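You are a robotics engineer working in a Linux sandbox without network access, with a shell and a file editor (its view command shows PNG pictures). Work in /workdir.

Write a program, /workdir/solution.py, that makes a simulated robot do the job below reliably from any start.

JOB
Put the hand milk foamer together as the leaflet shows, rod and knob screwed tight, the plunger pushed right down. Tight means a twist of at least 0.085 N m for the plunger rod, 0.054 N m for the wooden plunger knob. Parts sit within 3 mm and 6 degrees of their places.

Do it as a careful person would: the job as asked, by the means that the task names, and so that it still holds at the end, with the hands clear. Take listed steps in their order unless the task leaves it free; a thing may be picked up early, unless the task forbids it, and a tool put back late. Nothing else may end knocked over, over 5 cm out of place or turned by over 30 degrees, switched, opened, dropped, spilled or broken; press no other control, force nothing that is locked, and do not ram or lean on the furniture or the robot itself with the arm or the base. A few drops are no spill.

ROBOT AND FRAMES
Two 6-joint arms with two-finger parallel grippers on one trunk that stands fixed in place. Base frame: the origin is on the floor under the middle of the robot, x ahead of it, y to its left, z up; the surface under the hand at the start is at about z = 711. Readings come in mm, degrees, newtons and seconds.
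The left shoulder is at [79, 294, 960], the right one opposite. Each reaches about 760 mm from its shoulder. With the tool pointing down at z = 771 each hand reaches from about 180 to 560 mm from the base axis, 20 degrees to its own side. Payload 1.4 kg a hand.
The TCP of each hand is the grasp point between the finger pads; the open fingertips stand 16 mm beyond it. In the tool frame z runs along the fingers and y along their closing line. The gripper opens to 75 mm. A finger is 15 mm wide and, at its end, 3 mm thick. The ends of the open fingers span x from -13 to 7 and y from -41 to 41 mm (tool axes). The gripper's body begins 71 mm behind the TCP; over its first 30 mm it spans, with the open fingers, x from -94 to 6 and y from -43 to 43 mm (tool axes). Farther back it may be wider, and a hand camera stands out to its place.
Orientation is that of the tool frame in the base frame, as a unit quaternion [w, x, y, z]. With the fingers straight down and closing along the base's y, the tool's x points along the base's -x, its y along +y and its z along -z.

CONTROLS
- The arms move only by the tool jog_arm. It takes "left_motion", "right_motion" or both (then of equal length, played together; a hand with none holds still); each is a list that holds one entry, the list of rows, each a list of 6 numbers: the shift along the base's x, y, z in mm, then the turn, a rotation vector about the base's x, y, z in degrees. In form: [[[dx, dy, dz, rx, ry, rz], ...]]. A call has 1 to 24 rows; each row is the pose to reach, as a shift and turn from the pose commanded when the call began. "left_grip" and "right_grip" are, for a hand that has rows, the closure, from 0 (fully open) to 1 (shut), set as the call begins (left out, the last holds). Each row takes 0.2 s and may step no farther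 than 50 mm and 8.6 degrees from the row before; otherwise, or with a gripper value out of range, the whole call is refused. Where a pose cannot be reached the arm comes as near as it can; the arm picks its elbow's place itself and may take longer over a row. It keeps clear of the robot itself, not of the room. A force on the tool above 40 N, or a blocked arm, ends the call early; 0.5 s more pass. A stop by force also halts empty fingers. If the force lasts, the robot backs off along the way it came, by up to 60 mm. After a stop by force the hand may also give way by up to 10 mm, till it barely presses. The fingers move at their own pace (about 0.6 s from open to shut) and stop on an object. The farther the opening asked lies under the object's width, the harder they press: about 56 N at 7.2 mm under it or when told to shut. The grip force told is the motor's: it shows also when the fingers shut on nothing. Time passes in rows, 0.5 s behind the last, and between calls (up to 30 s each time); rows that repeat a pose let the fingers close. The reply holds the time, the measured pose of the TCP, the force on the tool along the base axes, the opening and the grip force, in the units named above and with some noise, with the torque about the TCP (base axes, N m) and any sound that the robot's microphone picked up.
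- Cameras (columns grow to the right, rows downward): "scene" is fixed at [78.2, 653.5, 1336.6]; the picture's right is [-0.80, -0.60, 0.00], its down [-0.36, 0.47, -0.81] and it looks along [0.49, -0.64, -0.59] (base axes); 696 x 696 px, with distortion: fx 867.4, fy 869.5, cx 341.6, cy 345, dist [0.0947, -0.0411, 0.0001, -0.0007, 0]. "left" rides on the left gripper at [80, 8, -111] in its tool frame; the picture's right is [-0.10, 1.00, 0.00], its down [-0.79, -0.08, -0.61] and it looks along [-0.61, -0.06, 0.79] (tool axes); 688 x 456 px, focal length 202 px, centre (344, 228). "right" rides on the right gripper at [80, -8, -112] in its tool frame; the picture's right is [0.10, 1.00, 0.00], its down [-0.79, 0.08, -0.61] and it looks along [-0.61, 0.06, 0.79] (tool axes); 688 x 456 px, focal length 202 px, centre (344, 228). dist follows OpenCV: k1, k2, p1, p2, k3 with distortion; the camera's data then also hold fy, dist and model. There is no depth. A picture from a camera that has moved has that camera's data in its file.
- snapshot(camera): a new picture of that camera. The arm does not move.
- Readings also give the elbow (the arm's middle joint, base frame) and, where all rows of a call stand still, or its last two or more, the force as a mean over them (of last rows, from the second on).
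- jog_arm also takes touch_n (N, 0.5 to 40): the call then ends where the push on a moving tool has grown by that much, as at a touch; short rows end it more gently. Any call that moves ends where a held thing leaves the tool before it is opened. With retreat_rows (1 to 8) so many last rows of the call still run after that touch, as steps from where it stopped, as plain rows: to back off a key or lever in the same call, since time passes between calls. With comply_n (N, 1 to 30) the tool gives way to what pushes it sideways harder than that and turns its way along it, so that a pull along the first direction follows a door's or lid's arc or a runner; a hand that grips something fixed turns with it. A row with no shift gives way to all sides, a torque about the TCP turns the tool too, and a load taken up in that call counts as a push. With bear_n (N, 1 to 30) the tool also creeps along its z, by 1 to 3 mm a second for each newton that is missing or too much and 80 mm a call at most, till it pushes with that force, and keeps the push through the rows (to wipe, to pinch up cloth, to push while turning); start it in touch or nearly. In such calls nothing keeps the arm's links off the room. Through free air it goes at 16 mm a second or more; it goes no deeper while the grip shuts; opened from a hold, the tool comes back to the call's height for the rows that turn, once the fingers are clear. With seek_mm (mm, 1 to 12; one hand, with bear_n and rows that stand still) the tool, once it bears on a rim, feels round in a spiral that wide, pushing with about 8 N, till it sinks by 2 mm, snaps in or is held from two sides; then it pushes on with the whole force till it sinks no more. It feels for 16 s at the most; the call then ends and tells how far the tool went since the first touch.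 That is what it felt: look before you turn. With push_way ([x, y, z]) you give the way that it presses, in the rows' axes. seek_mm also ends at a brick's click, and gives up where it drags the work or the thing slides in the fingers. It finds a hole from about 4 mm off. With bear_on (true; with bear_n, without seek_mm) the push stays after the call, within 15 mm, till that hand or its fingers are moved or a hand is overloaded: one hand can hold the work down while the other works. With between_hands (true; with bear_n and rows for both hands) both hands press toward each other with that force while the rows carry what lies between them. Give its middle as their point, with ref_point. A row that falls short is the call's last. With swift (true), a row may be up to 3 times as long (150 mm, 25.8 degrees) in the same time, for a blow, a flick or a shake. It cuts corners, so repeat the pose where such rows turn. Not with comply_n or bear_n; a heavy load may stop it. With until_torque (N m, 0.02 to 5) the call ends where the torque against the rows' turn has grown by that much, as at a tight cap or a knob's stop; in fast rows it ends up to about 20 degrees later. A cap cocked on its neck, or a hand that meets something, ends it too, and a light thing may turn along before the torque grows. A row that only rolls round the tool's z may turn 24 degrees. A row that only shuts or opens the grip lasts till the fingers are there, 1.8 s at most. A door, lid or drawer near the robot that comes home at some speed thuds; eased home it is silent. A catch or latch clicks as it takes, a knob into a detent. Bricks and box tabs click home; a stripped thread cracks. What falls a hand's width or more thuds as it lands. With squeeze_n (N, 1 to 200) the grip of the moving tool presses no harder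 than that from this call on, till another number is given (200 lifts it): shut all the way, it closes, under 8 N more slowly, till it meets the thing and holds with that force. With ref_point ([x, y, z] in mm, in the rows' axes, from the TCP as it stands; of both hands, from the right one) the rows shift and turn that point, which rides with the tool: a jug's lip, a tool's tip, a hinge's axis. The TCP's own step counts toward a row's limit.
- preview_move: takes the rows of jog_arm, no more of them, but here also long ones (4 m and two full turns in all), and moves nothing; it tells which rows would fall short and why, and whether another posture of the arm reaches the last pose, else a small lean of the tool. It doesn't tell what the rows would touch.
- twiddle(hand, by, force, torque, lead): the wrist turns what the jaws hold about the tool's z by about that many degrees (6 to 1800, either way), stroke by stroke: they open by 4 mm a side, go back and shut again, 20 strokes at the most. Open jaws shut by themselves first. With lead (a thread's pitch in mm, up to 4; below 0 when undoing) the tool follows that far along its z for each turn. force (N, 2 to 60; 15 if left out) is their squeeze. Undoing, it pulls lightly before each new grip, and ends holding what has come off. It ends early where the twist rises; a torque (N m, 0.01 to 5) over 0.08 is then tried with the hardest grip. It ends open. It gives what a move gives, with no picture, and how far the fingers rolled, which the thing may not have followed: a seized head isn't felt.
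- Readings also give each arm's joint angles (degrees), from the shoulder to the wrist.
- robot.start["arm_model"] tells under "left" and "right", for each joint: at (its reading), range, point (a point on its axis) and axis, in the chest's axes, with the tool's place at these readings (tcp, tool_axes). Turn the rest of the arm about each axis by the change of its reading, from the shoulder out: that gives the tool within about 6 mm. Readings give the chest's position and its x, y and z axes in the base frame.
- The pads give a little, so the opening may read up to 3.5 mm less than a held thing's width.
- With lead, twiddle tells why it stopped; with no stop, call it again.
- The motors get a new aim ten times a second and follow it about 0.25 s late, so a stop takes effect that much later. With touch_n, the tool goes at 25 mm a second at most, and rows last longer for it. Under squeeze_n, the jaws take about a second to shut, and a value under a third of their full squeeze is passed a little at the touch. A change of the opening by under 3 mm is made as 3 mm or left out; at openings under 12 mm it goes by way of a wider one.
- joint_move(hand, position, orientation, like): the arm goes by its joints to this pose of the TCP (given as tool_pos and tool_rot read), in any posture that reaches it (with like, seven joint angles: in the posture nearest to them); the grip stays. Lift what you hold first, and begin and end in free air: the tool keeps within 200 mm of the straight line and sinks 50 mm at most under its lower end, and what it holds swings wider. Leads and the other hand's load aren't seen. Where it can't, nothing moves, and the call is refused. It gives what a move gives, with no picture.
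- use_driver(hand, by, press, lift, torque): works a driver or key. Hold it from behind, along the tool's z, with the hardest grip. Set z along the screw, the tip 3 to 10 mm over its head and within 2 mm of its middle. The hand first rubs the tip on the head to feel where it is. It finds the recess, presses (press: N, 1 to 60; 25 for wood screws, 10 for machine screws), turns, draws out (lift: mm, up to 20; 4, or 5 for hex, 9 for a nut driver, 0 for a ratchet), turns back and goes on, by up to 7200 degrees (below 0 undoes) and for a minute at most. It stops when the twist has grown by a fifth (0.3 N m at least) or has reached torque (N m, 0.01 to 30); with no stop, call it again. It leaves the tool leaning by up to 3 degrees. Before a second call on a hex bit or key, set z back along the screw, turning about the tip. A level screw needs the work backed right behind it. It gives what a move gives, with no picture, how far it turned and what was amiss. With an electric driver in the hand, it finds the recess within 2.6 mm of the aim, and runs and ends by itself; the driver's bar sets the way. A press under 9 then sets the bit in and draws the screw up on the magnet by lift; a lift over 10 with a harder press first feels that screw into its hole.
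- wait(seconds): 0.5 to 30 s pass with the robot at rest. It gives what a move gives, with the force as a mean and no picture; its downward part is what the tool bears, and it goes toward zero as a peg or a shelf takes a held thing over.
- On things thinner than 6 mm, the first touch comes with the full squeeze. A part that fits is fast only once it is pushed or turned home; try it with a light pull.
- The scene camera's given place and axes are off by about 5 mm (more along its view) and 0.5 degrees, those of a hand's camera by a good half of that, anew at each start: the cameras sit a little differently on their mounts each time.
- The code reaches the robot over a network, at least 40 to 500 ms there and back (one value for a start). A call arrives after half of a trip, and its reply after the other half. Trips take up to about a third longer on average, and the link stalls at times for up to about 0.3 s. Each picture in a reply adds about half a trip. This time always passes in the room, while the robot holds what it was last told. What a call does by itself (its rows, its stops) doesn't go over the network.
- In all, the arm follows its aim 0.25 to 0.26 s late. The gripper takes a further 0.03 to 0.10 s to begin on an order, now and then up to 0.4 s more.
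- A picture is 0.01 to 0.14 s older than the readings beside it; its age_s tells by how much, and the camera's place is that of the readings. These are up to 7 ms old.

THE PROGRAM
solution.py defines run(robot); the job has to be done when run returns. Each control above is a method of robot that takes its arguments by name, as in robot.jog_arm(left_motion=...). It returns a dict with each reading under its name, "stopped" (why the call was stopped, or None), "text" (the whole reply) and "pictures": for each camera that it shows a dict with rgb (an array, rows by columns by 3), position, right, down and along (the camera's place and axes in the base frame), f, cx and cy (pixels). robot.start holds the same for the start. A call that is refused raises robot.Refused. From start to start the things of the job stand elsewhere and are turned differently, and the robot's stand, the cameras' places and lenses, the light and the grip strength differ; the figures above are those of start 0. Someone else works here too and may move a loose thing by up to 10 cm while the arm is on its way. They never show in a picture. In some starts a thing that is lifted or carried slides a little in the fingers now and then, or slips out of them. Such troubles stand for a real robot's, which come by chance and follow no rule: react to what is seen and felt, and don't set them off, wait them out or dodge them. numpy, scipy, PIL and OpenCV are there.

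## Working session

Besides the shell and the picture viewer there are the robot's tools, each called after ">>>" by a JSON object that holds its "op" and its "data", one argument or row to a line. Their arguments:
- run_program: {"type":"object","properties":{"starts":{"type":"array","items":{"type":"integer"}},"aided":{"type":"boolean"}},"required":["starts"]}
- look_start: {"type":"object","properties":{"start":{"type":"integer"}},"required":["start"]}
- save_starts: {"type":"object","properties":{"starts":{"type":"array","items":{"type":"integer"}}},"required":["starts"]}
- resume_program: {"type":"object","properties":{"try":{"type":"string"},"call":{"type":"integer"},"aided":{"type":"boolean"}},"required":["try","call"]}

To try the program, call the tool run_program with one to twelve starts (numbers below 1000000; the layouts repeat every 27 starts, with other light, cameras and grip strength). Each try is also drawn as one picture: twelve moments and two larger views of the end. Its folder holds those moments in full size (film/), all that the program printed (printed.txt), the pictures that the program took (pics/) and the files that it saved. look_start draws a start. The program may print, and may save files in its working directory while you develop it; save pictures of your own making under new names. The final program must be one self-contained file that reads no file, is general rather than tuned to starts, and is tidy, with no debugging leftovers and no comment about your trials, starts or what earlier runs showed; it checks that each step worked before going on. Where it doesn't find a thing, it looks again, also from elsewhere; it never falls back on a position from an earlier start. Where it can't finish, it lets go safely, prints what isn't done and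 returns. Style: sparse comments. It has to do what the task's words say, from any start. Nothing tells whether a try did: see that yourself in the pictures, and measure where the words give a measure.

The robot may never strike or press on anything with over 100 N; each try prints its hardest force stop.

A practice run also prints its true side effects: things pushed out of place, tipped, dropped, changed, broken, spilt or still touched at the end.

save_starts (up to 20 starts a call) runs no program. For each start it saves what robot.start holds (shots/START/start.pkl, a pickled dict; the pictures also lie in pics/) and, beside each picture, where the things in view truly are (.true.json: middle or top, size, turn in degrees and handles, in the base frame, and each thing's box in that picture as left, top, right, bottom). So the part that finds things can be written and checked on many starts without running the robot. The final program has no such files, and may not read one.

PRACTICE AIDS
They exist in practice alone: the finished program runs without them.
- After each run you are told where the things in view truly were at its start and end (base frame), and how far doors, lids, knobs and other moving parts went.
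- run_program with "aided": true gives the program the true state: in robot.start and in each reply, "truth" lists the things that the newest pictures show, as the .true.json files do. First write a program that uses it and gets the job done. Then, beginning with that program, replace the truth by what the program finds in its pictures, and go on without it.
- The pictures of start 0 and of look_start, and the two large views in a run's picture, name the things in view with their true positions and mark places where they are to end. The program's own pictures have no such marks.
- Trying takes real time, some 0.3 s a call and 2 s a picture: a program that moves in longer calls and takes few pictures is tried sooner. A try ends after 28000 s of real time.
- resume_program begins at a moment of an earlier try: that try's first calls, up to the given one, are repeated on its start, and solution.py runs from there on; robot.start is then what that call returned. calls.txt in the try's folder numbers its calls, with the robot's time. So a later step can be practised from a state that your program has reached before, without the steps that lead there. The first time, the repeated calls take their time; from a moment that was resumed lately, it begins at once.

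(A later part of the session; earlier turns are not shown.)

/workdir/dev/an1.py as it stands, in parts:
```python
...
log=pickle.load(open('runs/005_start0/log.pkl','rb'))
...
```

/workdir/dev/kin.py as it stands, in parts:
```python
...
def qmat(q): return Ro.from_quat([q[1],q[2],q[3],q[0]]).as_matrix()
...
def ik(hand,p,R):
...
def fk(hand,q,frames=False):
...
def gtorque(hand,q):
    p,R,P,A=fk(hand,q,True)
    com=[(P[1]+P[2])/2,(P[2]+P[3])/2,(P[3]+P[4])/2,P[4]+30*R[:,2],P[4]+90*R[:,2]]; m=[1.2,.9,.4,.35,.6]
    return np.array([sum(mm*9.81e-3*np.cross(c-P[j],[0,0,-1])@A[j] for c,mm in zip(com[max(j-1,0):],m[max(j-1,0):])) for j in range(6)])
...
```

View /workdir/start0/pics/000_scene.png

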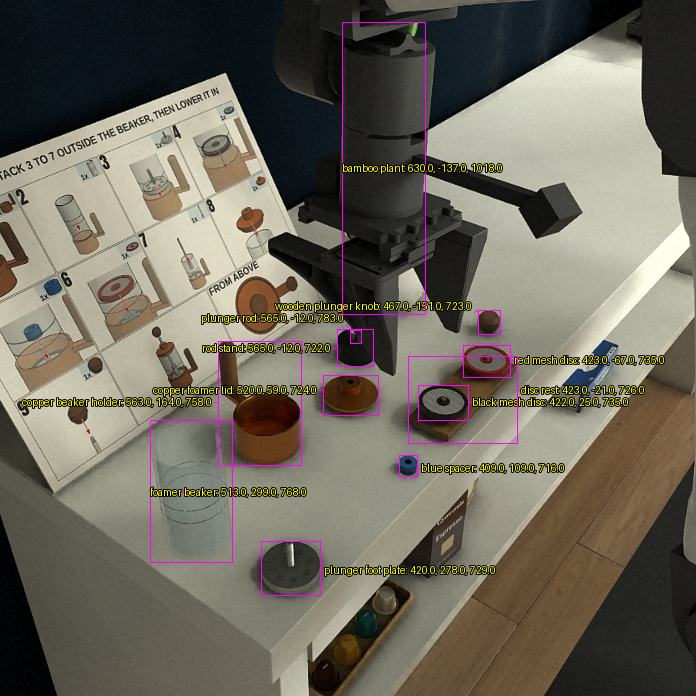

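```bash
cd /workdir; python3 dev/tr.py; cat dev/tr.py dev/fing.py dev/ba0.py dev/sheet.py dev/crop.py
```

```text
0 hold(563,164,-8) beak(513,299) plat(420,278) disc(422,25) disc(423,-67) spac(409,109) lid(520,59) rod(565,-12) knob(467,-151) plan(630,-137)
1 hold(614,17,145) beak(614,177) plat(496,32) disc(504,-105) disc(495,-197) spac(483,118) lid(510,221) rod(618,-87) knob(512,-292) -
2 hold(538,85,172) beak(560,194) plat(433,84) disc(475,-85) disc(473,-177) spac(409,-133) lid(443,183) rod(600,-99) knob(491,-269) plan(630,-237)
3 hold(519,171,2) beak(549,261) plat(416,205) disc(430,84) disc(429,-8) spac(518,339) lid(453,300) rod(553,60) knob(440,-135) -
4 hold(610,-7,123) beak(651,181) plat(492,17) disc(479,-94) disc(499,-184) spac(570,171) lid(465,144) rod(610,-111) knob(509,-274) -
5 hold(556,39,90) beak(601,218) plat(447,138) disc(445,26) disc(457,-65) spac(534,124) lid(477,236) rod(581,-60) knob(422,-247) plan(630,-187)
6 hold(602,150,-3) beak(617,248) plat(493,240) disc(494,83) disc(492,-9) spac(507,176) lid(479,364) rod(604,65) knob(497,-192) -
7 hold(617,137,-4) beak(582,250) plat(481,191) disc(479,84) disc(484,-8) spac(559,64) lid(478,325) rod(661,56) knob(509,-135) plan(680,-87)
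8 hold(520,152,-153) beak(501,298) plat(407,156) disc(383,54) disc(400,-37) spac(469,58) lid(391,293) rod(475,-7) knob(386,-133) plan(580,-137)
9 hold(560,89,-57) beak(597,217) plat(450,76) disc(456,-78) disc(456,-170) spac(397,166) lid(474,223) rod(585,-61) knob(450,-349) plan(630,-187)
10 hold(533,55,88) beak(539,181) plat(405,88) disc(410,15) disc(401,-77) spac(385,143) lid(430,219) rod(531,-51) knob(421,-179) plan(580,-187)
11 hold(542,257,-151) beak(654,352) plat(605,144) disc(484,62) disc(483,-30) spac(486,161) lid(534,366) rod(584,41) knob(497,-169) -
12 hold(548,99,92) beak(518,278) plat(431,136) disc(421,38) disc(419,-54) spac(371,118) lid(420,254) rod(497,1) knob(411,-119) plan(580,-137)
13 hold(564,43,128) beak(597,165) plat(453,99) disc(446,-127) disc(444,-219) spac(389,-37) lid(451,193) rod(523,-64) knob(514,-379) plan(630,-237)
14 hold(563,-23,-176) beak(445,202) plat(441,41) disc(426,-94) disc(423,-186) spac(558,200) lid(558,101) rod(561,-109) knob(478,-310) plan(630,-237)
15 hold(540,30,81) beak(569,203) plat(434,83) disc(459,-95) disc(464,-187) spac(509,185) lid(424,256) rod(565,-62) knob(436,-291) plan(630,-187)
16 hold(531,51,-125) beak(536,228) plat(416,111) disc(399,-74) disc(408,-166) spac(454,164) lid(409,242) rod(516,-57) knob(377,-270) plan(580,-187)
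17 hold(574,-12,-41) beak(591,104) plat(421,-24) disc(451,-105) disc(447,-197) spac(480,47) lid(425,143) rod(565,-112) knob(454,-349) plan(630,-237)
18 hold(505,-57,-79) beak(448,57) plat(383,-73) disc(409,-171) disc(404,-263) spac(551,-144) lid(422,164) rod(494,-155) knob(431,-363) plan(580,-287)
19 hold(576,56,-16) beak(572,219) plat(441,99) disc(456,-52) disc(462,-143) spac(384,-168) lid(471,196) rod(549,-36) knob(395,-219) plan(630,-187)
20 hold(584,96,-70) beak(561,216) plat(422,58) disc(450,-40) disc(464,-131) spac(486,40) lid(448,192) rod(558,-31) knob(469,-204) -
21 hold(501,-67,-31) beak(507,131) plat(389,17) disc(398,-131) disc(398,-223) spac(347,-65) lid(405,157) rod(515,-162) knob(368,-331) plan(580,-287)
22 hold(526,43,107) beak(537,159) plat(358,58) disc(410,-82) disc(390,-172) spac(501,-75) lid(423,152) rod(560,-69) knob(411,-333) plan(580,-237)
23 hold(555,93,-8) beak(567,197) plat(460,180) disc(445,55) disc(451,-36) spac(570,283) lid(464,284) rod(532,-9) knob(462,-194) plan(630,-137)
24 hold(553,66,18) beak(539,216) plat(431,27) disc(482,-89) disc(476,-181) spac(610,-35) lid(435,206) rod(556,-101) knob(470,-287) plan(630,-237)
25 hold(614,87,176) beak(644,207) plat(493,164) disc(510,20) disc(499,-71) spac(523,96) lid(511,276) rod(618,-4) knob(495,-149) -
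26 hold(633,48,-65) beak(576,207) plat(488,117) disc(486,-31) disc(486,-123) spac(537,35) lid(486,251) rod(613,-61) knob(496,-188) -
27 hold(563,164,-8) beak(513,299) plat(420,278) disc(422,25) disc(423,-67) spac(409,109) lid(520,59) rod(565,-12) knob(467,-151) plan(630,-137)
28 hold(614,17,145) beak(614,177) plat(496,32) disc(504,-105) disc(495,-197) spac(483,118) lid(510,221) rod(618,-87) knob(512,-292) plan(680,-237)
29 hold(538,85,172) beak(560,194) plat(433,84) disc(475,-85) disc(473,-177) spac(409,-133) lid(443,183) rod(600,-99) knob(491,-269) plan(630,-237)
30 hold(519,170,2) beak(549,261) plat(416,205) disc(430,84) disc(429,-8) spac(518,339) lid(453,300) rod(553,60) knob(440,-135) plan(630,-87)
31 hold(610,-7,123) beak(651,181) plat(492,17) disc(479,-94) disc(499,-184) spac(570,171) lid(465,144) rod(610,-111) knob(509,-274) plan(680,-237)
32 hold(556,39,90) beak(601,218) plat(447,138) disc(445,26) disc(457,-65) spac(534,124) lid(477,236) rod(581,-60) knob(422,-247) plan(630,-187)
33 hold(602,150,-3) beak(617,248) plat(493,241) disc(494,84) disc(492,-8) spac(507,176) lid(479,364) rod(604,65) knob(497,-192) plan(680,-87)
34 hold(617,137,-4) beak(582,250) plat(481,191) disc(479,84) disc(484,-8) spac(559,64) lid(478,325) rod(661,56) knob(509,-135) plan(680,-87)
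35 hold(520,152,-153) beak(501,298) plat(407,156) disc(383,54) disc(400,-37) spac(469,58) lid(391,293) rod(475,-7) knob(386,-133) plan(580,-137)
36 hold(560,89,-57) beak(597,217) plat(450,76) disc(456,-78) disc(456,-170) spac(397,166) lid(474,223) rod(585,-61) knob(450,-349) -
37 hold(533,55,88) beak(539,181) plat(405,88) disc(410,15) disc(401,-77) spac(385,143) lid(430,219) rod(531,-51) knob(421,-179) plan(580,-187)
38 hold(542,257,-151) beak(654,352) plat(605,144) disc(484,62) disc(483,-30) spac(486,161) lid(534,366) rod(584,41) knob(497,-169) plan(680,-87)
39 hold(548,99,92) beak(518,278) plat(431,136) disc(421,38) disc(419,-54) spac(371,118) lid(420,254) rod(497,1) knob(411,-119) plan(580,-137)
copper beaker holder [((103.0, 68.0, 95.0), (711.0, 806.0))]
foamer beaker [((60.0, 60.0, 115.0), (711.0, 826.0))]
plunger foot plate [((52.0, 52.0, 37.0), (711.0, 748.0))]
black mesh disc [((52.0, 52.0, 5.0), (733.0, 738.0))]
blue spacer [((18.0, 18.0, 10.0), (711.0, 721.0))]
red mesh disc [((52.0, 52.0, 5.0), (733.0, 738.0))]
copper foamer lid [((61.0, 61.0, 26.0), (711.0, 737.0))]
plunger rod [((14.0, 14.0, 133.0), (717.0, 850.0))]
wooden plunger knob [((27.0, 27.0, 25.0), (711.0, 736.0))]
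disc rest [((150.0, 50.0, 30.0), (711.0, 741.0))]
pebble [((17.0, 15.0, 10.0), (793.0, 803.0)), ((17.0, 15.0, 9.0), (793.0, 802.0)), ((17.0, 15.0, 11.0), (793.0, 804.0))]
rod stand [((46.0, 46.0, 22.0), (711.0, 733.0))]
bamboo plant [((201.0, 178.0, 614.0), (711.0, 1324.0))]
leaflet [((420.0, 193.0, 265.0), (711.0, 976.0))]
import json,glob
names=["copper beaker holder","foamer beaker","plunger foot plate","black mesh disc","red mesh disc","blue spacer","copper foamer lid","plunger rod","wooden plunger knob","bamboo plant"]
allv={}
for s in range(40):
    T={}
    for f in glob.glob(f'shots/{s}/pics/*.true.json'):
        for t in json.load(open(f))['things']:
            T[t['name']]=t
    for n in T: allv.setdefault(n,set()).add((tuple(T[n]['size']),tuple(T[n]['foot_top_z'])))
    print(s,' '.join((f"{n.split()[-1][:4]}({T[n]['centre'][0]:.0f},{T[n]['centre'][1]:.0f}"+(f",{T[n]['yaw']:.0f}" if 'holder' in n else '')+")") if n in T else '-' for n in names))
for n in allv: print(n,list(allv[n])[:5])
import sys; sys.path.insert(0,'dev')
from sheet import *
from lathe import *
np.set_printoptions(precision=2,suppress=True,linewidth=170)
ZI=np.array([15,10,0,-15,-30,-45.]); XI=np.array([-3,-9,-17,-28,-45,-80.])
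ZO=np.array([14,5,-10,-25,-40,-50.]); YO=np.array([2.5,4,8,14,19,21.])
def pts(x,w=75):
    X=[];T=[]
    for k in(1,-1):
        for V in(np.c_[x[:6],0*ZI+k*w/2,ZI],np.c_[0*ZO+5,k*(w/2+x[6:12]),ZO]):
            for a,b in zip(V,V[1:]):
                t=(np.arange(6)+.5)/6; X.append(a+t[:,None]*(b-a)); T.append(np.tile(b-a,(6,1)))
    return np.vstack(X),np.vstack(T)
D=[]
for s in range(40):
    st=pickle.load(open(f'shots/{s}/start.pkl','rb'))
    for h in('left','right'): D.append(dict(h=h,rgb=st['pictures'][h]['rgb'],im=prep(st['pictures'][h]['rgb']),d=np.zeros(6)))
x=np.r_[XI,YO]
def view(d,x):
    t,M=mount(d['h']); c=t+d['d'][:3]; R=rot(d['d'][3:])@M; X,T=pts(x); u,z=proj(X,c,R); tt=proj(X+.001*T,c,R)[0]-u; tt/=np.linalg.norm(tt,axis=1)[:,None]
    return X,u,np.c_[-tt[:,1],tt[:,0]],c,R
for it,L in enumerate((8,8,6,5,4,3,3,2,2,2,1.5)):
    n=12+6*len(D); H=np.zeros((n,n));gq=np.zeros(n);rr=[]
    for j,d in enumerate(D):
        X,u,N,c,R=view(d,x); off,g=search(d['im'],u,N,L)
        xx=(X-c)@R; dn=np.c_[N*F/xx[:,2:],-F*(N*xx[:,:2]).sum(1)/xx[:,2]**2]@R.T
        J=np.c_[np.stack([((pts(x+e*.01)[0]-X)*dn).sum(1)/.01 for e in np.eye(12)],1),-dn,-np.cross(X-c,dn)*np.pi/180]
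        w=(g>5)*np.minimum(g/25,1)/(1+(off/(L*.3))**2)**2/.5**2; I=np.r_[np.arange(12),12+6*j+np.arange(6)]
        H[np.ix_(I,I)]+=J.T@(w[:,None]*J); gq[I]+=J.T@(w*off); rr.append(np.median(np.abs(off)))
        I=I[12:]; w=1/np.array([2,2,2,.2,.2,.2])**2; H[I,I]+=w; gq[I]-=w*d['d']
    H[np.arange(12),np.arange(12)]+=.1
    dd=np.linalg.solve(H,gq); x+=dd[:12]
    for j,d in enumerate(D): d['d']+=dd[12+6*j:][:6]
print(x,np.sort(rr)[[0,40,70,76,79]]); A=np.array([d['d'] for d in D]); print(A.mean(0),A.std(0),np.abs(A).max(0)); print(A[:4])
ims=[]
for j in(0,1,4,13,int(np.argmax(rr)),int(np.argsort(rr)[-2])):
    d=D[j]; im=cv2.resize((255*(d['rgb'][190:320,205:505]/255.)**.6).astype(np.uint8),None,fx=3,fy=3,interpolation=cv2.INTER_CUBIC)
    for a in (view(d,x)[1]-[205,190])*3+1: cv2.circle(im,tuple(np.int32(a*16)),20,(0,255,0),-1,cv2.LINE_AA,4)
    ims.append(im)
sheet(ims,['']*6,2,'view/a.png')
import sys; sys.path.insert(0,'dev')
from manh import *
from lathe import *
from scipy.optimize import least_squares
np.set_printoptions(precision=2,suppress=True,linewidth=170)
S=[s for s in shots('runs/005_start0/log.pkl') if s['cam']!='scene' and s['i']<=70]
OBJ={'plate':('plate',[420,278,711.]),'black':('disc',[422,25,733.]),'red':('disc',[423,-67,733.]),'spacer':('spacer',[409,109,711.]),'lid':('lid',[520,59,711.]),'stand':('stand',[565,-12,711.]),'rod':('rod',[565,-12,717.]),'knob':('knob',[467,-151,711.]),'holder':('holder',[545.7,166.4,711.])}
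OBJ={k:(a,np.array(b)) for k,(a,b) in OBJ.items()}
GM={}
for h in('left','right'):
    A=np.stack([s['pic']['rgb'].astype(np.float32).mean(2) for s in S if s['cam']==h])
    m=((np.percentile(A,90,axis=0)<105)&(A.std(0)<22)).astype(np.uint8); m[:190]=0;m[:,:170]=0;m[:,520:]=0
    GM[h]=cv2.dilate(cv2.morphologyEx(m,cv2.MORPH_CLOSE,np.ones((5,5))),np.ones((9,9)))>0
P=dict(P0)
def samples(s,c,R):
    pr=profiles(P); out=[]
    for k,(t,o) in OBJ.items():
        if k=='black' and s['i']==44: continue
        d=np.linalg.norm(o-c)
        if d>420: continue
        sm=outline(pr[t],c-o,max(d/F*2,.8)); X=points(pr[t],sm)+o
        u,z=proj(X,c,R); u2,_=proj(X+.01*sm[:,3:6],c,R); tt=u2-u; tt/=np.linalg.norm(tt,axis=1)[:,None]
        ok=(z>20)&(u[:,0]>4)&(u[:,0]<683)&(u[:,1]>4)&(u[:,1]<451)
        ok[ok]&=~GM[s['cam']][np.int32(u[ok,1]),np.int32(u[ok,0])]
        for k2,(t2,o2) in OBJ.items():
            if k2!=k and ok.any(): ok&=~hidden(pr[t2],X-o2,c-o2)
        if ok.sum()>5: out.append((k,sm[ok],X[ok],u[ok],np.c_[-tt[ok,1],tt[ok,0]]))
    return out
for s in S:
    p=s['pic']; R0=np.array([p['right'],p['down'],p['along']]).T
    s['R'],s['sd'],_,_=manh(p,R0,*segs(p)); s['Rm']=s['R'].copy(); s['im']=prep(p['rgb'])
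    im=s['im']; gx=cv2.Sobel(im,-1,1,0)/8; gy=cv2.Sobel(im,-1,0,1)/8
    c=np.array(p['position'],float)
    for span,st,bl in((32,4,2.5),(5,1,1)):
        sm=samples(s,c,s['R']); X=np.vstack([a[2] for a in sm])[::2]; N=np.vstack([a[4] for a in sm])[::2]
        E=np.stack([cv2.GaussianBlur(np.minimum(np.linalg.norm(gx*np.cos(a)+gy*np.sin(a),axis=2),25),(0,0),bl) for a in np.arange(8)*np.pi/8])
        E=E-.6*np.roll(E,4,0)
        b=np.round(np.arctan2(N[:,1],N[:,0])/np.pi*8).astype(int)%8
        g=np.arange(-span,span+.1,st); D=np.stack(np.meshgrid(g,g,g),-1).reshape(-1,3)
        x=((X-c)@s['R'])[None]-(D@s['R'])[:,None]; u=x[...,:2]/x[...,2:]*F+[CX,CY]
        sc=E[b,np.clip(u[...,1]+.5,0,455).astype(int),np.clip(u[...,0]+.5,0,687).astype(int)].mean(1)
        c=c+D[sc.argmax()]
    s['c']=c
names=list(OBJ); pk=[k for k in P if k not in('br','b1','b2','dr','kz4')]
for it,L in enumerate((4,3,3,2,2,1.5,1.5,1.5)):
    nS=len(S); n=6*nS+3*len(names)+len(pk); H=np.zeros((n,n)); gq=np.zeros(n); pr=profiles(P); allr=[]
    prs={k:profiles({**P,k:P[k]+.01}) for k in pk}
    for j,s in enumerate(S):
        s['res']=[]
        for k,sm,X,u,N in samples(s,s['c'],s['R']):
            off,g=search(s['im'],u,N,L); t=OBJ[k][0]
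            x=(X-s['c'])@s['R']; dn=np.c_[N*F/x[:,2:],-F*(N*x[:,:2]).sum(1)/x[:,2]**2]@s['R'].T
            J=np.zeros((len(X),n)); J[:,6*j:6*j+3]=-dn; J[:,6*j+3:6*j+6]=-np.cross(X-s['c'],dn)*np.pi/180
            o=6*nS+3*names.index(k); J[:,o:o+3]=dn
            if it>1:
              for a,kk in enumerate(pk):
                if prs[kk][t]!=pr[t]: J[:,6*nS+3*len(names)+a]=((points(prs[kk][t],sm)-points(pr[t],sm))*dn).sum(1)/.01
            w=(g>5)*np.minimum(g/25,1)/(1+(off/(L*.3))**2)**2/.5**2
            z=np.flatnonzero(np.abs(J).sum(0)); Jz=J[:,z]
            H[np.ix_(z,z)]+=Jz.T@(w[:,None]*Jz); gq[z]+=Jz.T@(w*off); allr.append(np.abs(off[g>5])); s['res'].append((u,N,off,g))
        I=np.arange(6*j+3,6*j+6); w=1/(s['sd']**2+.1**2); H[I,I]+=w; gq[I]+=w*rvec(s['Rm']@s['R'].T)
    if it==0: O0={k:v[1].copy() for k,v in OBJ.items()}
    for a,k in enumerate(names):
        I=6*nS+3*a+np.arange(3); w=1/np.array([.3,.3,.05 if k not in('black','red','rod') else .3])**2; H[I,I]+=w; gq[I]+=w*(O0[k]-OBJ[k][1])
    H+=np.eye(n)*.05; I=np.arange(n-len(pk),n); H[I,I]+=.5
    d=np.linalg.solve(H,gq)
    for j,s in enumerate(S): s['c']=s['c']+d[6*j:6*j+3]; s['R']=rot(d[6*j+3:6*j+6])@s['R']
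    for a,k in enumerate(names): OBJ[k][1][:]+=d[6*nS+3*a:][:3]
    for a,k in enumerate(pk): P[k]+=d[6*nS+3*len(names)+a]
    print(it,np.median(np.concatenate(allr)))
print({k:round(float(v),2) for k,v in P.items()}); print({k:v[1] for k,v in OBJ.items()})
for s in S:
    print(s['i'],s['c']-s['pic']['position'],rvec(s['R']@s['Rm'].T),np.median(np.abs(np.concatenate([r[2] for r in s['res']]))).round(2))
pickle.dump(([{k:s[k] for k in('i','cam','c','R','state','pic','res')} for s in S],P,OBJ),open('dev/ba0.pkl','wb'))
import pickle,sys,numpy as np,cv2
from PIL import Image
def shots(f):
    out=[]
    for i,e in enumerate(pickle.load(open(f,'rb'))):
        if e['name']=='snapshot':
            c=e['kw']['camera']; out.append(dict(i=i+1,tag=e['tag'],cam=c,pic=e['r']['pictures'][c],state=e['state']))
    return out
def sheet(ims,labels,cols,name):
    ims=[cv2.putText(np.ascontiguousarray(a.copy()),l,(5,18),0,0.6,(255,255,0),2) for a,l in zip(ims,labels)]
    H=max(a.shape[0] for a in ims);W=max(a.shape[1] for a in ims)
    ims=[np.pad(a,((0,H-a.shape[0]),(0,W-a.shape[1]),(0,0))) for a in ims]
    while len(ims)%cols: ims.append(ims[0]*0)
    Image.fromarray(np.vstack([np.hstack(ims[i:i+cols]) for i in range(0,len(ims),cols)])).save(name)
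if __name__=='__main__':
    S=shots(sys.argv[1]); ids=[int(x) for x in sys.argv[3].split(',')]
    S=[s for s in S if s['i'] in ids]
    sheet([s['pic']['rgb'] for s in S],[f"{s['i']} {s['tag']}" for s in S],int(sys.argv[4]) if len(sys.argv)>4 else 3,sys.argv[2])
import sys; sys.path.insert(0,'dev')
from sheet import *
def crops(f,spec,name,cols=3,size=560,flip=True):
    S={s['i']:s for s in shots(f)}
    ims=[];L=[]
    for i,x,y,w in spec:
        im=S[i]['pic']['rgb']; k=size/w
        M=np.array([[k,0,size/2-k*x],[0,k,size/2-k*y]])
        c=cv2.warpAffine(im,M,(size,size),flags=cv2.INTER_CUBIC)
        c=(255*(c/255.)**0.7).astype(np.uint8)
        ims.append(c[::-1,::-1] if flip and S[i]['cam']!='scene' else c);L.append(f"{i} {S[i]['tag']}")
    sheet(ims,L,cols,name)
if __name__=='__main__':
    crops(sys.argv[1],eval(sys.argv[3]),sys.argv[2],int(sys.argv[4]) if len(sys.argv)>4 else 3)
```

```bash
cd /workdir; cat solution.py; ls runs/007_start0 runs/007_start0/pics | head -30; cat runs/007_start0/printed.txt | head -20; python3 -c "
import pickle
d=pickle.load(open('shots/0/start.pkl','rb'))
print(d.keys()); print(d['text']); print({k:(v if k!='rgb' else v.shape) for k,v in d['pictures']['scene'].items()}); print(d['arm_model']['left'])"; cat shots/0/pics/*scene.true.json | head -c 1500
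```

```text
import sys,os
sys.path.insert(0,'/workdir/dev')
from ex import *
def run(robot):
    b=Rb(robot); L='left'
    b.go(L,[420,260,900],ori(0))
    for yaw,pit,roll in((37,0,0),(-53,0,0),(100,0,0),(37,0,30),(-53,35,0),(37,0,-30)):
        R=ori(yaw,pit,roll); p=[430,280,900]
        if not ok(ik(L,p,R)): print('skip',yaw,pit,roll); continue
        b.go(L,p,R,hold=2); b.snap(L,'g'); b.snap('scene','g')
    b.go(L,[430,280,900],ori(0)); p0=np.array([440,130,800.]);R0=ori(-25,0)
    b.go(L,p0+[0,0,80],R0); b.go(L,p0,R0,hold=2)
    def send(qs,tag):
        pc,Rc=b.cmd[L]; rows=[]
        for q in qs:
            p,R=fk(L,q); rows.append([float(x) for x in np.r_[p-pc,rvec(R@Rc.T)]])
        b.cmd[L]=(p,R); b.call('jog_arm',tag,left_motion=[rows])
        return ik(L,*b.pose(L))
    rng=np.random.default_rng(0); q0=ik(L,p0,R0); D=np.array([.25,.9,.6,.45,.35,.35]); q=q0
    for mode in('dither24','dither12','approach','ramp'):
        E=[]
        for k in range(10):
            pt=p0+rng.uniform(-2,2,3); qt=ik(L,pt,R0)
            if mode=='dither24': qs=[qt+D*a*(-1)**(i//2) for i,a in enumerate(np.repeat(np.linspace(1.7,.6,11),2))]+[qt]
            if mode=='dither12': qs=[qt+D*a*(-1)**i for i,a in enumerate(np.linspace(1.9,.7,16))]+[qt]
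            if mode=='approach': qs=[qt-D-.8]*2+[qt+D]*3+[qt]
            if mode=='ramp': qs=[qt-D-.8]*2+[qt+D-a for a in(.8,.6,.4,.2,0,0)]+[qt]
            q=send(qs,mode); E.append(np.r_[q-qt,b.pose(L)[0]-pt])
        print(mode,'mean',np.mean(E,0).round(2),'sd',np.std(E,0).round(2))
    for j in range(6):
      for mult in(1.0,1.3,1.6,2.0):
        o=[]
        for k in range(3):
            e=np.eye(6)[j]*D*mult*(1 if mult in(1.0,1.6) else -1); q2=send([q+e,q],'pulse'); o.append(round(float((q2-q)[j]),2)); q=q2
        print('pulse',j,mult,o)
    b.save('log.pkl')
runs/007_start0:
calls.txt
film
film.png
log.pkl
pics
printed.txt
solution.py

runs/007_start0/pics:
000_left.json
000_left.png
000_right.json
000_right.png
000_scene.json
000_scene.png
003_left.json
003_left.png
004_scene.json
004_scene.png
006_left.json
006_left.png
007_scene.json
007_scene.png
010_left.json
010_left.png
011_scene.json
011_scene.png
014_left.json
014_left.png
skip 37 0 30
dither24 mean [-0.03  0.02  0.2  -0.01 -0.06 -0.06 -1.03  0.56 -0.8 ] sd [0.05 0.16 0.25 0.16 0.08 0.08 0.94 0.65 1.36]
dither12 mean [-0.05  0.08  0.22 -0.09 -0.02 -0.07 -0.85  0.79 -1.37] sd [0.05 0.16 0.31 0.18 0.05 0.09 1.02 0.45 1.  ]
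approach mean [-0.2  -0.21  0.29  0.06 -0.04 -0.05 -0.68  1.8   0.54] sd [0.1  0.17 0.39 0.19 0.11 0.1  1.52 1.01 1.16]
ramp mean [-0.17 -0.11  0.51 -0.04 -0.07 -0.15 -1.77  2.03 -0.98] sd [0.07 0.1  0.25 0.24 0.1  0.11 0.73 0.6  0.82]
pulse 0 1.0 [-0.12, -0.1, 0.05]
pulse 0 1.3 [-0.01, 0.05, 0.01]
pulse 0 1.6 [0.02, -0.01, -0.02]
pulse 0 2.0 [-0.06, 0.0, -0.08]
pulse 1 1.0 [0.01, -0.07, 0.14]
pulse 1 1.3 [0.01, 0.03, -0.04]
pulse 1 1.6 [0.09, 0.01, 0.01]
pulse 1 2.0 [-0.03, -0.26, -0.47]
pulse 2 1.0 [0.45, 0.27, 0.49]
pulse 2 1.3 [-0.41, 0.35, -0.2]
pulse 2 1.6 [0.5, 0.37, 0.38]
pulse 2 2.0 [-0.06, -0.07, -0.34]
pulse 3 1.0 [-0.02, 0.03, 0.02]
pulse 3 1.3 [0.03, -0.12, -0.09]
pulse 3 1.6 [0.01, 0.11, 0.11]
dict_keys(['stopped', 'text', 'time', 'left_tool_pos', 'left_tool_rot', 'left_wrist_force', 'left_torque', 'left_gripper_width', 'left_grip_force', 'left_joint angles', 'left_elbow', 'right_tool_pos', 'right_tool_rot', 'right_wrist_force', 'right_torque', 'right_gripper_width', 'right_grip_force', 'right_joint angles', 'right_elbow', 'chest position', 'chest axes', 'pictures', 'arm_model'])
time: 0.0
left_tool_pos: [337.5, 208.7, 970.6]
left_tool_rot: [0.006, 0.0, 1.0, 0.003]
left_wrist_force: [-0.7, 0.1, -0.4]
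left_torque: [-0.02, 0.02, -0.03]
left_gripper_width: 74.9
left_grip_force: 0.1
left_joint angles: [16.1, 13.0, 0.0, 92.0, 74.4, 90.5, 16.1]
left_elbow: [135.9, 278.0, 1216.9]
right_tool_pos: [366.8, -462.5, 949.2]
right_tool_rot: [0.004, 0.001, 1.0, -0.007]
right_wrist_force: [0.4, -0.2, 0.8]
right_torque: [0.03, -0.01, 0.02]
right_gripper_width: 74.9
right_grip_force: 0.1
right_joint angles: [-24.6, 25.1, 0.0, 80.8, 73.5, 90.6, -24.5]
right_elbow: [180.0, -354.9, 1199.0]
chest position: [0.1, -0.1, 960.1]
chest axes: [[1.0, -0.0002, 0.0], [0.0002, 1.0, 0.0], [0.0, 0.0, 1.0]]
{'position': array([  78.2,  653.5, 1336.6]), 'right': array([-0.7975, -0.6033,  0.    ]), 'down': array([-0.3554,  0.4699, -0.808 ]), 'along': array([ 0.4875, -0.6444, -0.5892]), 'f': 867.4, 'cx': 341.6, 'cy': 345.0, 'fy': 869.5, 'dist': array([ 0.0947, -0.0411,  0.0001, -0.0007,  0.    ]), 'model': 'radial', 'age_s': 0.085, 'rgb': (696, 696, 3)}
{'at': [16.07, 13.02, 0.0, 92.03, 74.36, 90.5, 16.08], 'range': [[-148.0, 173.0], [-88.0, 118.0], [0.0, 0.0], [2.0, 175.0], [-88.0, 88.0], [2.0, 178.0], [-118.0, 118.0]], 'point': [[60.0, 300.0, -40.9], [79.2, 294.4, 0.0], [79.2, 294.4, 0.0], [136.4, 278.0, 257.2], [378.7, 208.1, 251.5], [417.4, 197.0, 177.9], [379.9, 208.2, 142.2]], 'axis': [[0.0, 0.0, -1.0], [0.2769, 0.9609, 0.0], [0.0, 0.0, 0.0], [0.2769, 0.9609, 0.0], [0.2769, 0.9609, 0.0], [0.9609, -0.2769, 0.0102], [-0.0122, -0.0056, 0.9999]], 'slides': [False, False, False, False, False, False, False], 'tcp': [337.5, 208.9, 10.7], 'tool_axes': [[-0.9999, -0.0002, -0.0122], [-0.0002, 1.0, 0.0056], [0.0122, 0.0056, -0.9999]]}
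{"time_s": 0.0, "things": [{"name": "copper beaker holder", "centre": [563.0, 164.0, 758.0], "size": [103.0, 68.0, 95.0], "yaw": -8.0, "tilt": 0, "foot_top_z": [711.0, 806.0], "box": [218, 341, 301, 465]}, {"name": "foamer beaker", "centre": [513.0, 299.0, 768.0], "size": [60.0, 60.0, 115.0], "yaw": 4.0, "tilt": 0, "foot_top_z": [711.0, 826.0], "box": [150, 420, 232, 562]}, {"name": "plunger foot plate", "centre": [420.0, 278.0, 729.0], "size": [52.0, 52.0, 37.0], "yaw": 51.0, "tilt": 0, "foot_top_z": [711.0, 748.0], "box": [261, 541, 320, 595]}, {"name": "black mesh disc", "centre": [422.0, 25.0, 735.0], "size": [52.0, 52.0, 5.0], "yaw": -89.0, "tilt": 0, "foot_top_z": [733.0, 738.0], "box": [418, 385, 468, 420]}, {"name": "blue spacer", "centre": [409.0, 109.0, 716.0], "size": [18.0, 18.0, 10.0], "yaw": -12.0, "tilt": 0, "foot_top_z": [711.0, 721.0], "box": [399, 455, 417, 476]}, {"name": "red mesh disc", "centre": [423.0, -67.0, 735.0], "size": [52.0, 52.0, 5.0], "yaw": -89.0, "tilt": 0, "foot_top_z": [733.0, 738.0], "box": [463, 345, 510, 377]}, {"name": "copper foamer lid", "centre": [520.0, 59.0, 724.0], "size": [61.0, 61.0, 26.0], "yaw": -79.0, "tilt": 0, "foot_top_z": [711.0, 737.0], "box": [323, 375, 378, 415]}, {"name": "plunger rod", "centre": [565.0, -12.0, 783.0], "size": [14.0, 14.0, 133.0], "yaw": -90.0, "tilt": 0, "foot_top_z": [717.0, 850.0], "box": [350, 330, 361, 343]}, {"name": "wooden plunger knob", "centre": [467.0, -151.0, 723.0], "size": [27.0, 27.0, 2
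```

```bash
cd /workdir; cat dev/an1.py; python3 dev/an1.py | tail -12; cat > dev/stiff.py <<'E'
import sys; sys.path.insert(0,'dev')
from kin import *
import pickle
np.set_printoptions(precision=3,suppress=True,linewidth=170)
for run in('005','006','007'):
  X=[];Y=[];G=[]
  for e in pickle.load(open(f'runs/{run}_start0/log.pkl','rb')):
    if e['name']!='jog_arm' or 'left_motion' not in e['kw']: continue
    r=e['r']
    if r['stopped']: print(r['text']); break
    q=ik('left',r['left_tool_pos'],qmat(r['left_tool_rot'])); qc=ik('left',*e['cmd']['left'])
    if qc is None: continue
    p,R,P,A=fk('left',q,True); F=np.array(r.get('left_mean force',r['left_wrist_force'])); T=np.array(r['left_torque'])
    tau=(np.cross(A,p-P)/1000)@F+A@T
    X.append(qc-q);Y.append(tau);G.append(gtorque('left',q))
  X,Y,G=map(np.array,(X,Y,G)); print(run,len(X))
  for j in range(6):
    M=np.c_[X[:,j],np.ones(len(X))]; c=np.linalg.lstsq(M,Y[:,j],rcond=None)[0]; print(j,c,'res deg',np.std(Y[:,j]-M@c)/abs(c[0]),'range',np.percentile(X[:,j],[5,95]))
print(r['text'])
E
python3 dev/stiff.py
```

```text
import sys; sys.path.insert(0,'dev')
from sheet import *
from lathe import *
from scipy.optimize import least_squares
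np.set_printoptions(precision=2,suppress=True,linewidth=170)
S,P,OBJ=pickle.load(open('dev/ba0.pkl','rb'))
log=pickle.load(open('runs/005_start0/log.pkl','rb'))
for h in('left','right'):
  D=[s for s in S if s['cam']==h and s['i']!=8]
  for s in D:
    st=s['state']; s['q']=np.delete(st[h+'_joint angles'],2); s['g']=gtorque(h,s['q'])
    s['qc']=ik(h,*log[s['i']-1]['cmd'][h])
    s['fkerr']=fk(h,s['q'])[0]-st[h+'_tool_pos']
    t,M=mount(h); R=np.array([s['pic'][k] for k in('right','down','along')]).T@M.T
    s['q']=ik(h,np.array(st[h+'_tool_pos']),R)
  print('fk err',np.abs([s['fkerr'] for s in D]).max(0))
  if h=='left':
    for s in D: print(s['i'],s['qc']-s['q'],s['g'])
  def res(x,use):
    x=x*use; out=[]
    for s in D:
        q=s['q']+x[:6]+x[18:24]*s['g']+x[24:30]*(s['q']-[0,40,90,20,90,0])/50+x[30:36]*np.tanh((s['qc']-s['q'])/.1)
        p,R=fk(h,q); t,M=mount(h)
        p=rot(x[15:18])@(p-[60,300*(1 if h=='left' else -1),960])+[60,300*(1 if h=='left' else -1),960]+x[12:15]; R=rot(x[15:18])@R
        c=p+R@(t+x[6:9]); Rc=R@rot(x[9:12])@M
        out.append(np.r_[s['c']-c,rvec(s['R']@Rc.T)*4])
    return np.array(out)
  for name,idx in dict(off=range(6),offtool=range(9),offtoolrot=range(12),offbase=[*range(6),12,13,14],offtoolbase=range(15),offtool_sag=[*range(9),*range(18,24)],offtoolbase_sag=[*range(15),*range(18,24)],offtool_gain=[*range(9),*range(24,30)],offtool_sag_back=[*range(9),*range(18,24),*range(30,36)],all=range(36)).items():
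    use=np.zeros(36);use[list(idx)]=1
    r=least_squares(lambda x:np.r_[res(x,use).ravel(),x*.03],np.zeros(36))
    e=res(r.x,use); print(h,name,np.sqrt((e**2).mean(0))/[1,1,1,4,4,4]); print('   ',r.x[use>0])
    [ 0.24  0.08 -0.36  0.31  1.15  1.96  0.29  0.92 -8.07 -0.09  0.34 -0.09 -0.87 -3.35 -2.58]
right offtool_sag [0.74 1.07 0.65 0.12 0.12 0.16]
    [ 0.11 -0.19 -0.58  0.07  0.97  1.74  1.34 -0.6  -7.01 -0.    0.03  0.14  0.38  1.75  0.  ]
right offtoolbase_sag [0.4  1.02 0.66 0.14 0.09 0.16]
    [ 0.26  0.17 -1.18  0.38  0.45  1.42  0.19  0.44 -7.95  0.57  0.09  0.45 -1.35 -2.57 -2.24  0.    0.01  0.16  0.36  2.1   0.  ]
right offtool_gain [0.89 0.87 0.62 0.15 0.11 0.16]
    [-0.47  0.09  0.02  0.26  0.93  1.65  1.44  0.24 -6.92  0.91  0.08  0.01 -0.1  -0.99 -0.37]
right offtool_sag_back [0.64 0.7  0.62 0.12 0.12 0.13]
    [ 0.08 -0.23 -0.52  0.08  0.9   1.65  1.32 -0.19 -6.78  0.    0.03  0.13  0.36  0.84  0.   -0.15 -0.01 -0.   -0.05 -0.13 -0.08]
right all [0.38 0.35 0.27 0.08 0.07 0.07]
    [ 0.09  2.19 -0.87  0.05 -0.09  1.76  0.73  0.66 -6.57  0.68  0.04  0.23 -0.31 -2.6  -0.74  0.13 -1.44  0.09  0.   -0.08  0.14  0.5   2.41 -0.    0.12  0.59  0.23  0.26
  0.33 -0.33 -0.15 -0.04  0.02 -0.07  0.03  0.  ]
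005 29
0 [0.028 0.025] res deg 7.460436581967014 range [-0.304  0.318]
1 [-0.489  0.026] res deg 1.3311706941713894 range [-0.967  1.218]
2 [-0.546 -0.018] res deg 0.7752255229632942 range [-1.29   1.049]
3 [0.273 0.117] res deg 1.0996436132519498 range [-1.016  0.654]
4 [-0.15  -0.017] res deg 0.6540989109861198 range [-0.632  0.372]
5 [-0.005  0.002] res deg 6.610021267059102 range [-0.384  0.458]
006 87
0 [ 0.025 -0.037] res deg 8.369548318994283 range [-0.136  0.31 ]
1 [-0.083  0.023] res deg 3.4728672473064592 range [-0.906  0.812]
2 [-0.39   0.032] res deg 0.9036601278459475 range [-0.605  0.493]
3 [-0.081  0.07 ] res deg 3.1829770509196678 range [-0.691  0.418]
4 [0.002 0.009] res deg 47.556076491288145 range [-0.274  0.4  ]
5 [-0.022 -0.002] res deg 1.2619673303394976 range [-0.399  0.186]
007 121
0 [-0.159 -0.006] res deg 1.1946500669807545 range [-0.125  0.25 ]
1 [ 0.159 -0.006] res deg 1.5252426185569934 range [-0.206  0.471]
2 [-0.48  -0.086] res deg 0.8125844834294723 range [-0.634  0.343]
3 [-0.448  0.002] res deg 0.6745026167222743 range [-0.258  0.291]
4 [0.021 0.002] res deg 3.8480562683031656 range [-0.112  0.246]
5 [-0.012  0.002] res deg 2.447182690017656 range [-0.185  0.243]
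time: 234.5
left_tool_pos: [425.2, 141.1, 780.5]
left_tool_rot: [-0.01, 0.218, 0.976, -0.002]
left_wrist_force: [1.1, -0.7, -0.2]
left_torque: [0.01, 0.02, 0.03]
left_gripper_width: 74.9
left_grip_force: 0.0
left_joint angles: [23.5, 49.4, 0.0, 80.6, 51.0, 89.5, -1.7]
left_elbow: [262.0, 212.1, 1132.1]
right_tool_pos: [366.8, -462.5, 949.1]
right_tool_rot: [0.002, 0.001, 1.0, -0.007]
right_wrist_force: [-0.3, 0.5, 0.5]
right_torque: [-0.03, 0.01, 0.05]
right_gripper_width: 74.9
right_grip_force: 0.1
right_joint angles: [-24.6, 25.1, 0.0, 80.8, 73.4, 90.6, -24.4]
right_elbow: [180.0, -354.9, 1199.0]
left joints allow a turn about the tool's z of: [120.0, -120.0]
chest position: [0.1, -0.1, 960.1]
chest axes: [[1.0, 0.0, 0.0], [0.0, 1.0, 0.0], [0.0, 0.0, 1.0]]
```

```bash
cd /workdir; cat > dev/stiff.py <<'E'
import sys; sys.path.insert(0,'dev')
from kin import *
import pickle
np.set_printoptions(precision=2,suppress=True,linewidth=200)
q0=None
for run,sl in(('005',slice(0,14)),('006',slice(0,30))):
  out=[]
  for e in pickle.load(open(f'runs/{run}_start0/log.pkl','rb')):
    if e['name']!='jog_arm' or 'left_motion' not in e['kw']: continue
    r=e['r']
    q=ik('left',r['left_tool_pos'],qmat(r['left_tool_rot'])); qc=ik('left',*e['cmd']['left'])
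    p,R,P,A=fk('left',q,True); F=np.array(r.get('left_mean force',r['left_wrist_force'])); T=np.array(r['left_torque'])
    tau=(np.cross(A,p-P)/1000)@F+A@T
    out.append(f"{(q-q0 if q0 is not None else q)} lag{qc-q} tau{tau} F{F}"); q0=q
  print('\n'.join(out[sl]))
E
python3 dev/stiff.py
```

```text
[14.06 33.   79.73 67.27 90.47 14.18] lag[-0.16  0.83 -0.91  0.07 -0.47 -0.28] tau[ 0.03 -0.02  0.47  0.49 -0.02  0.  ] F[-1.9  0.4  0.4]
[-10.66   0.48   8.54  -9.56   0.02 -10.66] lag[-0.29 -0.06  0.58  0.02 -0.49 -0.4 ] tau[ 0.38 -0.14  0.01  0.1  -0.16  0.08] F[-0.4 -1.1  0.5]
[ -0.09   5.68   6.64 -12.78   0.03  -0.1 ] lag[-0.2   0.83  0.42 -0.25 -0.52 -0.31] tau[-0.26  0.09 -0.05 -0.09  0.11  0.  ] F[ 0.4  0.6 -0.4]
[-0.04  1.97  0.93 -4.88  1.61  0.03] lag[-0.16  3.88  1.23 -2.13 -2.13 -0.33] tau[-0.06 -4.12 -2.06 -0.01  0.44  0.02] F[-1.2  0.1 10.5]
[ 0.01 -0.41 -0.07  4.52 -1.62 -0.05] lag[-0.16 -0.73 -0.44  0.11 -0.51 -0.28] tau[ 0.5  -0.16 -0.18 -0.07 -0.23  0.05] F[ 0.3 -1.4  0.3]
[ -2.5  -17.04  35.05 -51.47 -24.14 -35.38] lag[-0.26 -0.55  0.44 -0.43 -0.49 -0.27] tau[-0.2   0.09 -0.25 -0.14  0.12 -0.01] F[ 1.1  0.3 -0.7]
[ -3.63   7.47   7.82 -29.76 -19.7   -1.67] lag[-0.55  0.65  0.01  0.27 -0.71 -0.29] tau[-0.42 -0.48 -0.42 -0.19  0.13  0.01] F[0.4 0.8 1.2]
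[  6.22 -14.55 -21.65  59.09  25.97   0.99] lag[ 0.11 -0.46 -0.83  0.37  0.06 -0.01] tau[ 0.19  0.2   0.23  0.06 -0.08  0.02] F[-0.3 -0.5 -0.6]
[ -3.04  40.93 -73.33  56.38  17.02  32.08] lag[-0.22  0.96 -1.17  0.21  0.34  0.7 ] tau[ 0.37  0.46  0.81  0.72 -0.15  0.04] F[-3.2 -0.8 -0.5]
[ -0.14 -23.94  49.84 -50.14   0.08   0.25] lag[-0.06 -1.4   1.94 -1.31  0.32  0.45] tau[ 0.2  -0.29 -0.87 -0.61 -0.11  0.01] F[ 2.6 -0.4  0. ]
[ 0.09 -3.39 -1.51  5.48  0.04  0.08] lag[-0.15 -0.7  -0.81  0.16  0.28  0.37] tau[-0.17  0.53  0.53  0.21  0.08 -0.03] F[-0.6  0.4 -1.1]
[15.39  9.58 -6.   -4.98  0.47  1.05] lag[ 0.29  1.08 -1.37  0.35  0.16  0.09] tau[ 0.27 -0.24  0.34  0.41 -0.14  0.03] F[-2.   0.   1.1]
[11.83  3.12 -6.53 28.04 -0.11  6.8 ] lag[ 0.31  0.8  -0.75  0.39 -0.14  0.24] tau[ 0.09  0.31  0.96  0.75 -0.07 -0.01] F[-2.9  1.3  0.2]
[  0.17   8.11   3.71 -12.29   0.03   0.16] lag[ 0.15  0.71  0.77 -0.58 -0.17  0.07] tau[ 0.04 -0.52 -0.53 -0.22  0.01  0.01] F[ 0.9 -0.6  0.8]
[-14.86   3.03  -5.78   2.39   0.47  64.59] lag[-0.13  0.72 -0.78 -0.06 -0.44 -0.13] tau[ 0.01 -0.03  0.52  0.56 -0.01 -0.  ] F[-2.1  0.5  0.5]
[ 11.11   8.93  -6.53 -17.06  -0.14 -13.14] lag[ 0.32  0.49 -0.17 -0.77 -0.18 -0.45] tau[ 0.03  0.76  1.12  0.71 -0.06  0.03] F[-2.6  1.1 -1.1]
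[  0.03   4.01   5.62 -10.71  -0.1    0.02] lag[ 0.29  0.82  0.83 -1.01 -0.09 -0.47] tau[-0.03 -0.25 -0.07  0.08  0.03 -0.01] F[-0.23  0.18  0.71]
[ 0.23  0.02  0.14 -0.23 -0.24 -0.35] lag[ 0.46  0.8   0.69 -0.78  0.16 -0.12] tau[-0.45 -0.53 -0.32 -0.03  0.16 -0.03] F[0.5 0.8 1.2]
[ 0.53  0.05  0.51 -0.67  0.09 -0.07] lag[ 0.33  0.75  0.18 -0.11  0.07 -0.05] tau[-0.23  0.2  -0.12 -0.19  0.06 -0.02] F[ 1.1  0.  -0.7]
[ 0.42 -0.04  0.25 -0.12 -0.07  0.09] lag[ 0.31  0.79 -0.07  0.01  0.14 -0.13] tau[ 0.09 -0.33  0.05  0.19 -0.   -0.01] F[-1.   0.3  1. ]
[ 0.4   0.05 -0.08  0.03  0.06  0.03] lag[ 0.31  0.74  0.01 -0.02  0.08 -0.16] tau[ 0.1  -0.07 -0.07 -0.04 -0.04  0.04] F[ 0.  -0.3  0.1]
[-0.15 -0.03  0.2  -0.17 -0.02 -0.03] lag[ 0.06  0.77 -0.19  0.15  0.1  -0.13] tau[-0.14  0.05  0.04  0.01  0.06 -0.03] F[ 0.1  0.3 -0.1]
[-0.2   0.04  0.06 -0.09 -0.06 -0.2 ] lag[-0.14  0.74 -0.25  0.24  0.16  0.07] tau[ 0.11 -0.37 -0.21 -0.03 -0.08  0.01] F[-0.1 -0.2  0.8]
[-0.17  0.   -0.01  0.04  0.1   0.07] lag[-0.37  0.73 -0.24  0.2   0.06 -0.  ] tau[-0.15  0.07 -0.01 -0.03  0.04 -0.01] F[ 0.3  0.2 -0.2]
[-0.66 -0.05  0.06 -0.02 -0.1  -0.06] lag[-0.11  0.78 -0.31  0.22  0.16  0.06] tau[ 0.18  0.04 -0.14 -0.15 -0.05  0.04] F[ 0.4 -0.7 -0.3]
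[-0.15  0.16 -0.11  0.08  0.08  0.07] lag[-0.36  0.62 -0.19  0.14  0.08 -0.01] tau[-0.4  -0.3  -0.38 -0.2   0.14 -0.09] F[1.2 0.5 0.4]
[-0.38 -0.18  0.36 -0.29 -0.03 -0.01] lag[-0.38  0.8  -0.55  0.43  0.11  0.  ] tau[-0.03 -0.34 -0.24 -0.06 -0.01 -0.01] F[0.2 0.  0.7]
[-0.44  0.13 -0.28  0.29  0.02 -0.08] lag[-0.34  0.66 -0.27  0.14  0.09  0.08] tau[ 0.38 -0.24 -0.09  0.03 -0.15  0.01] F[-0.5 -0.6  0.6]
[-0.61 -0.05  0.21 -0.05 -0.11 -0.01] lag[-0.13  0.72 -0.48  0.19  0.2   0.08] tau[-0.1   0.3   0.66  0.47  0.04 -0.01] F[-1.7  1.   0. ]
[ 0.36  0.09 -0.2   0.11  0.06  0.1 ] lag[ 0.31  0.63 -0.28  0.08  0.14 -0.02] tau[ 0.1  -0.2   0.02  0.11 -0.04 -0.02] F[-0.6  0.1  0.6]
[ 0.91  0.02 -0.04  0.02  0.13  0.07] lag[ 0.2   0.61 -0.24  0.05  0.01 -0.09] tau[ 0.44  0.04  0.29  0.26 -0.17  0.1 ] F[-1.4 -0.5  0.3]
[ 0.01  0.43 -0.18  0.2  -0.11 -0.09] lag[ 0.19  0.78 -0.06 -0.15  0.12 -0.  ] tau[-0.09  0.69  0.87  0.47  0.04 -0.  ] F[-1.7  1.  -0.9]
[ 0.    0.4   0.15 -0.18  0.04  0.02] lag[ 0.19  0.98 -0.2   0.03  0.08 -0.03] tau[ 0.04 -0.75 -0.69 -0.28 -0.03 -0.  ] F[ 0.9 -0.5  1.3]
[-0.02  0.42  0.01 -0.1  -0.08 -0.01] lag[ 0.21  1.16 -0.22  0.13  0.16 -0.02] tau[ 0.03 -0.53 -0.14  0.12  0.01  0.01] F[-0.6  0.2  1.4]
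[ 0.05  0.67  0.31 -0.25  0.08  0.06] lag[ 0.16  1.09 -0.52  0.38  0.08 -0.08] tau[-0.19 -0.21  0.09  0.19  0.11 -0.07] F[-0.5  0.8  0.8]
[-0.02  0.03 -0.13  0.31 -0.06 -0.01] lag[ 0.18  0.45 -0.4   0.06  0.13 -0.07] tau[-0.02  0.33  0.52  0.31 -0.01 -0.03] F[-1.2  0.7 -0.3]
[ 0.03  0.02 -0.2   0.08  0.02 -0.08] lag[ 0.15 -0.17 -0.2  -0.01  0.11  0.01] tau[-0.35  0.13 -0.16 -0.23  0.13 -0.02] F[ 1.1  0.3 -0.7]
[-0.1  -0.04 -0.27  0.19  0.01  0.01] lag[ 0.25 -0.73  0.07 -0.2   0.1   0.01] tau[ 0.11  0.13 -0.12 -0.18 -0.07 -0.  ] F[ 0.6 -0.5 -0.6]
[ 0.09 -0.29 -0.15 -0.15  0.02 -0.05] lag[ 0.16 -1.04  0.22 -0.05  0.08  0.06] tau[ 0.05  0.14  0.28  0.2  -0.04  0.03] F[-0.8  0.2  0. ]
[ 0.08 -0.66  0.07 -0.    0.03  0.05] lag[ 0.08 -0.98  0.16 -0.05  0.05  0.  ] tau[-0.16  0.08  0.23  0.15  0.05 -0.02] F[-0.6  0.7  0. ]
[-0.06 -0.5  -0.12 -0.09 -0.09 -0.05] lag[ 0.14 -1.08  0.28  0.04  0.13  0.06] tau[ 0.11  0.1  -0.75 -0.74 -0.02 -0.  ] F[ 2.9 -1.6 -1.3]
[ 0.01 -0.57  0.07  0.16  0.08 -0.02] lag[ 0.13 -1.11  0.21 -0.12  0.05  0.08] tau[-0.2  -0.52 -0.99 -0.69  0.06 -0.02] F[ 2.7 -0.8  0.2]
[-0.04 -0.44 -0.15  0.2  -0.16 -0.02] lag[ 0.17 -1.27  0.36 -0.32  0.21  0.09] tau[ 0.3   0.1  -0.13 -0.18 -0.12  0.03] F[ 0.4 -0.9 -0.5]
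[ 0.05 -0.05  0.27 -0.33  0.04  0.05] lag[ 0.11 -0.02  0.09  0.01  0.17  0.05] tau[-0.25 -0.01 -0.17 -0.15  0.1  -0.03] F[ 0.8  0.2 -0.2]
```

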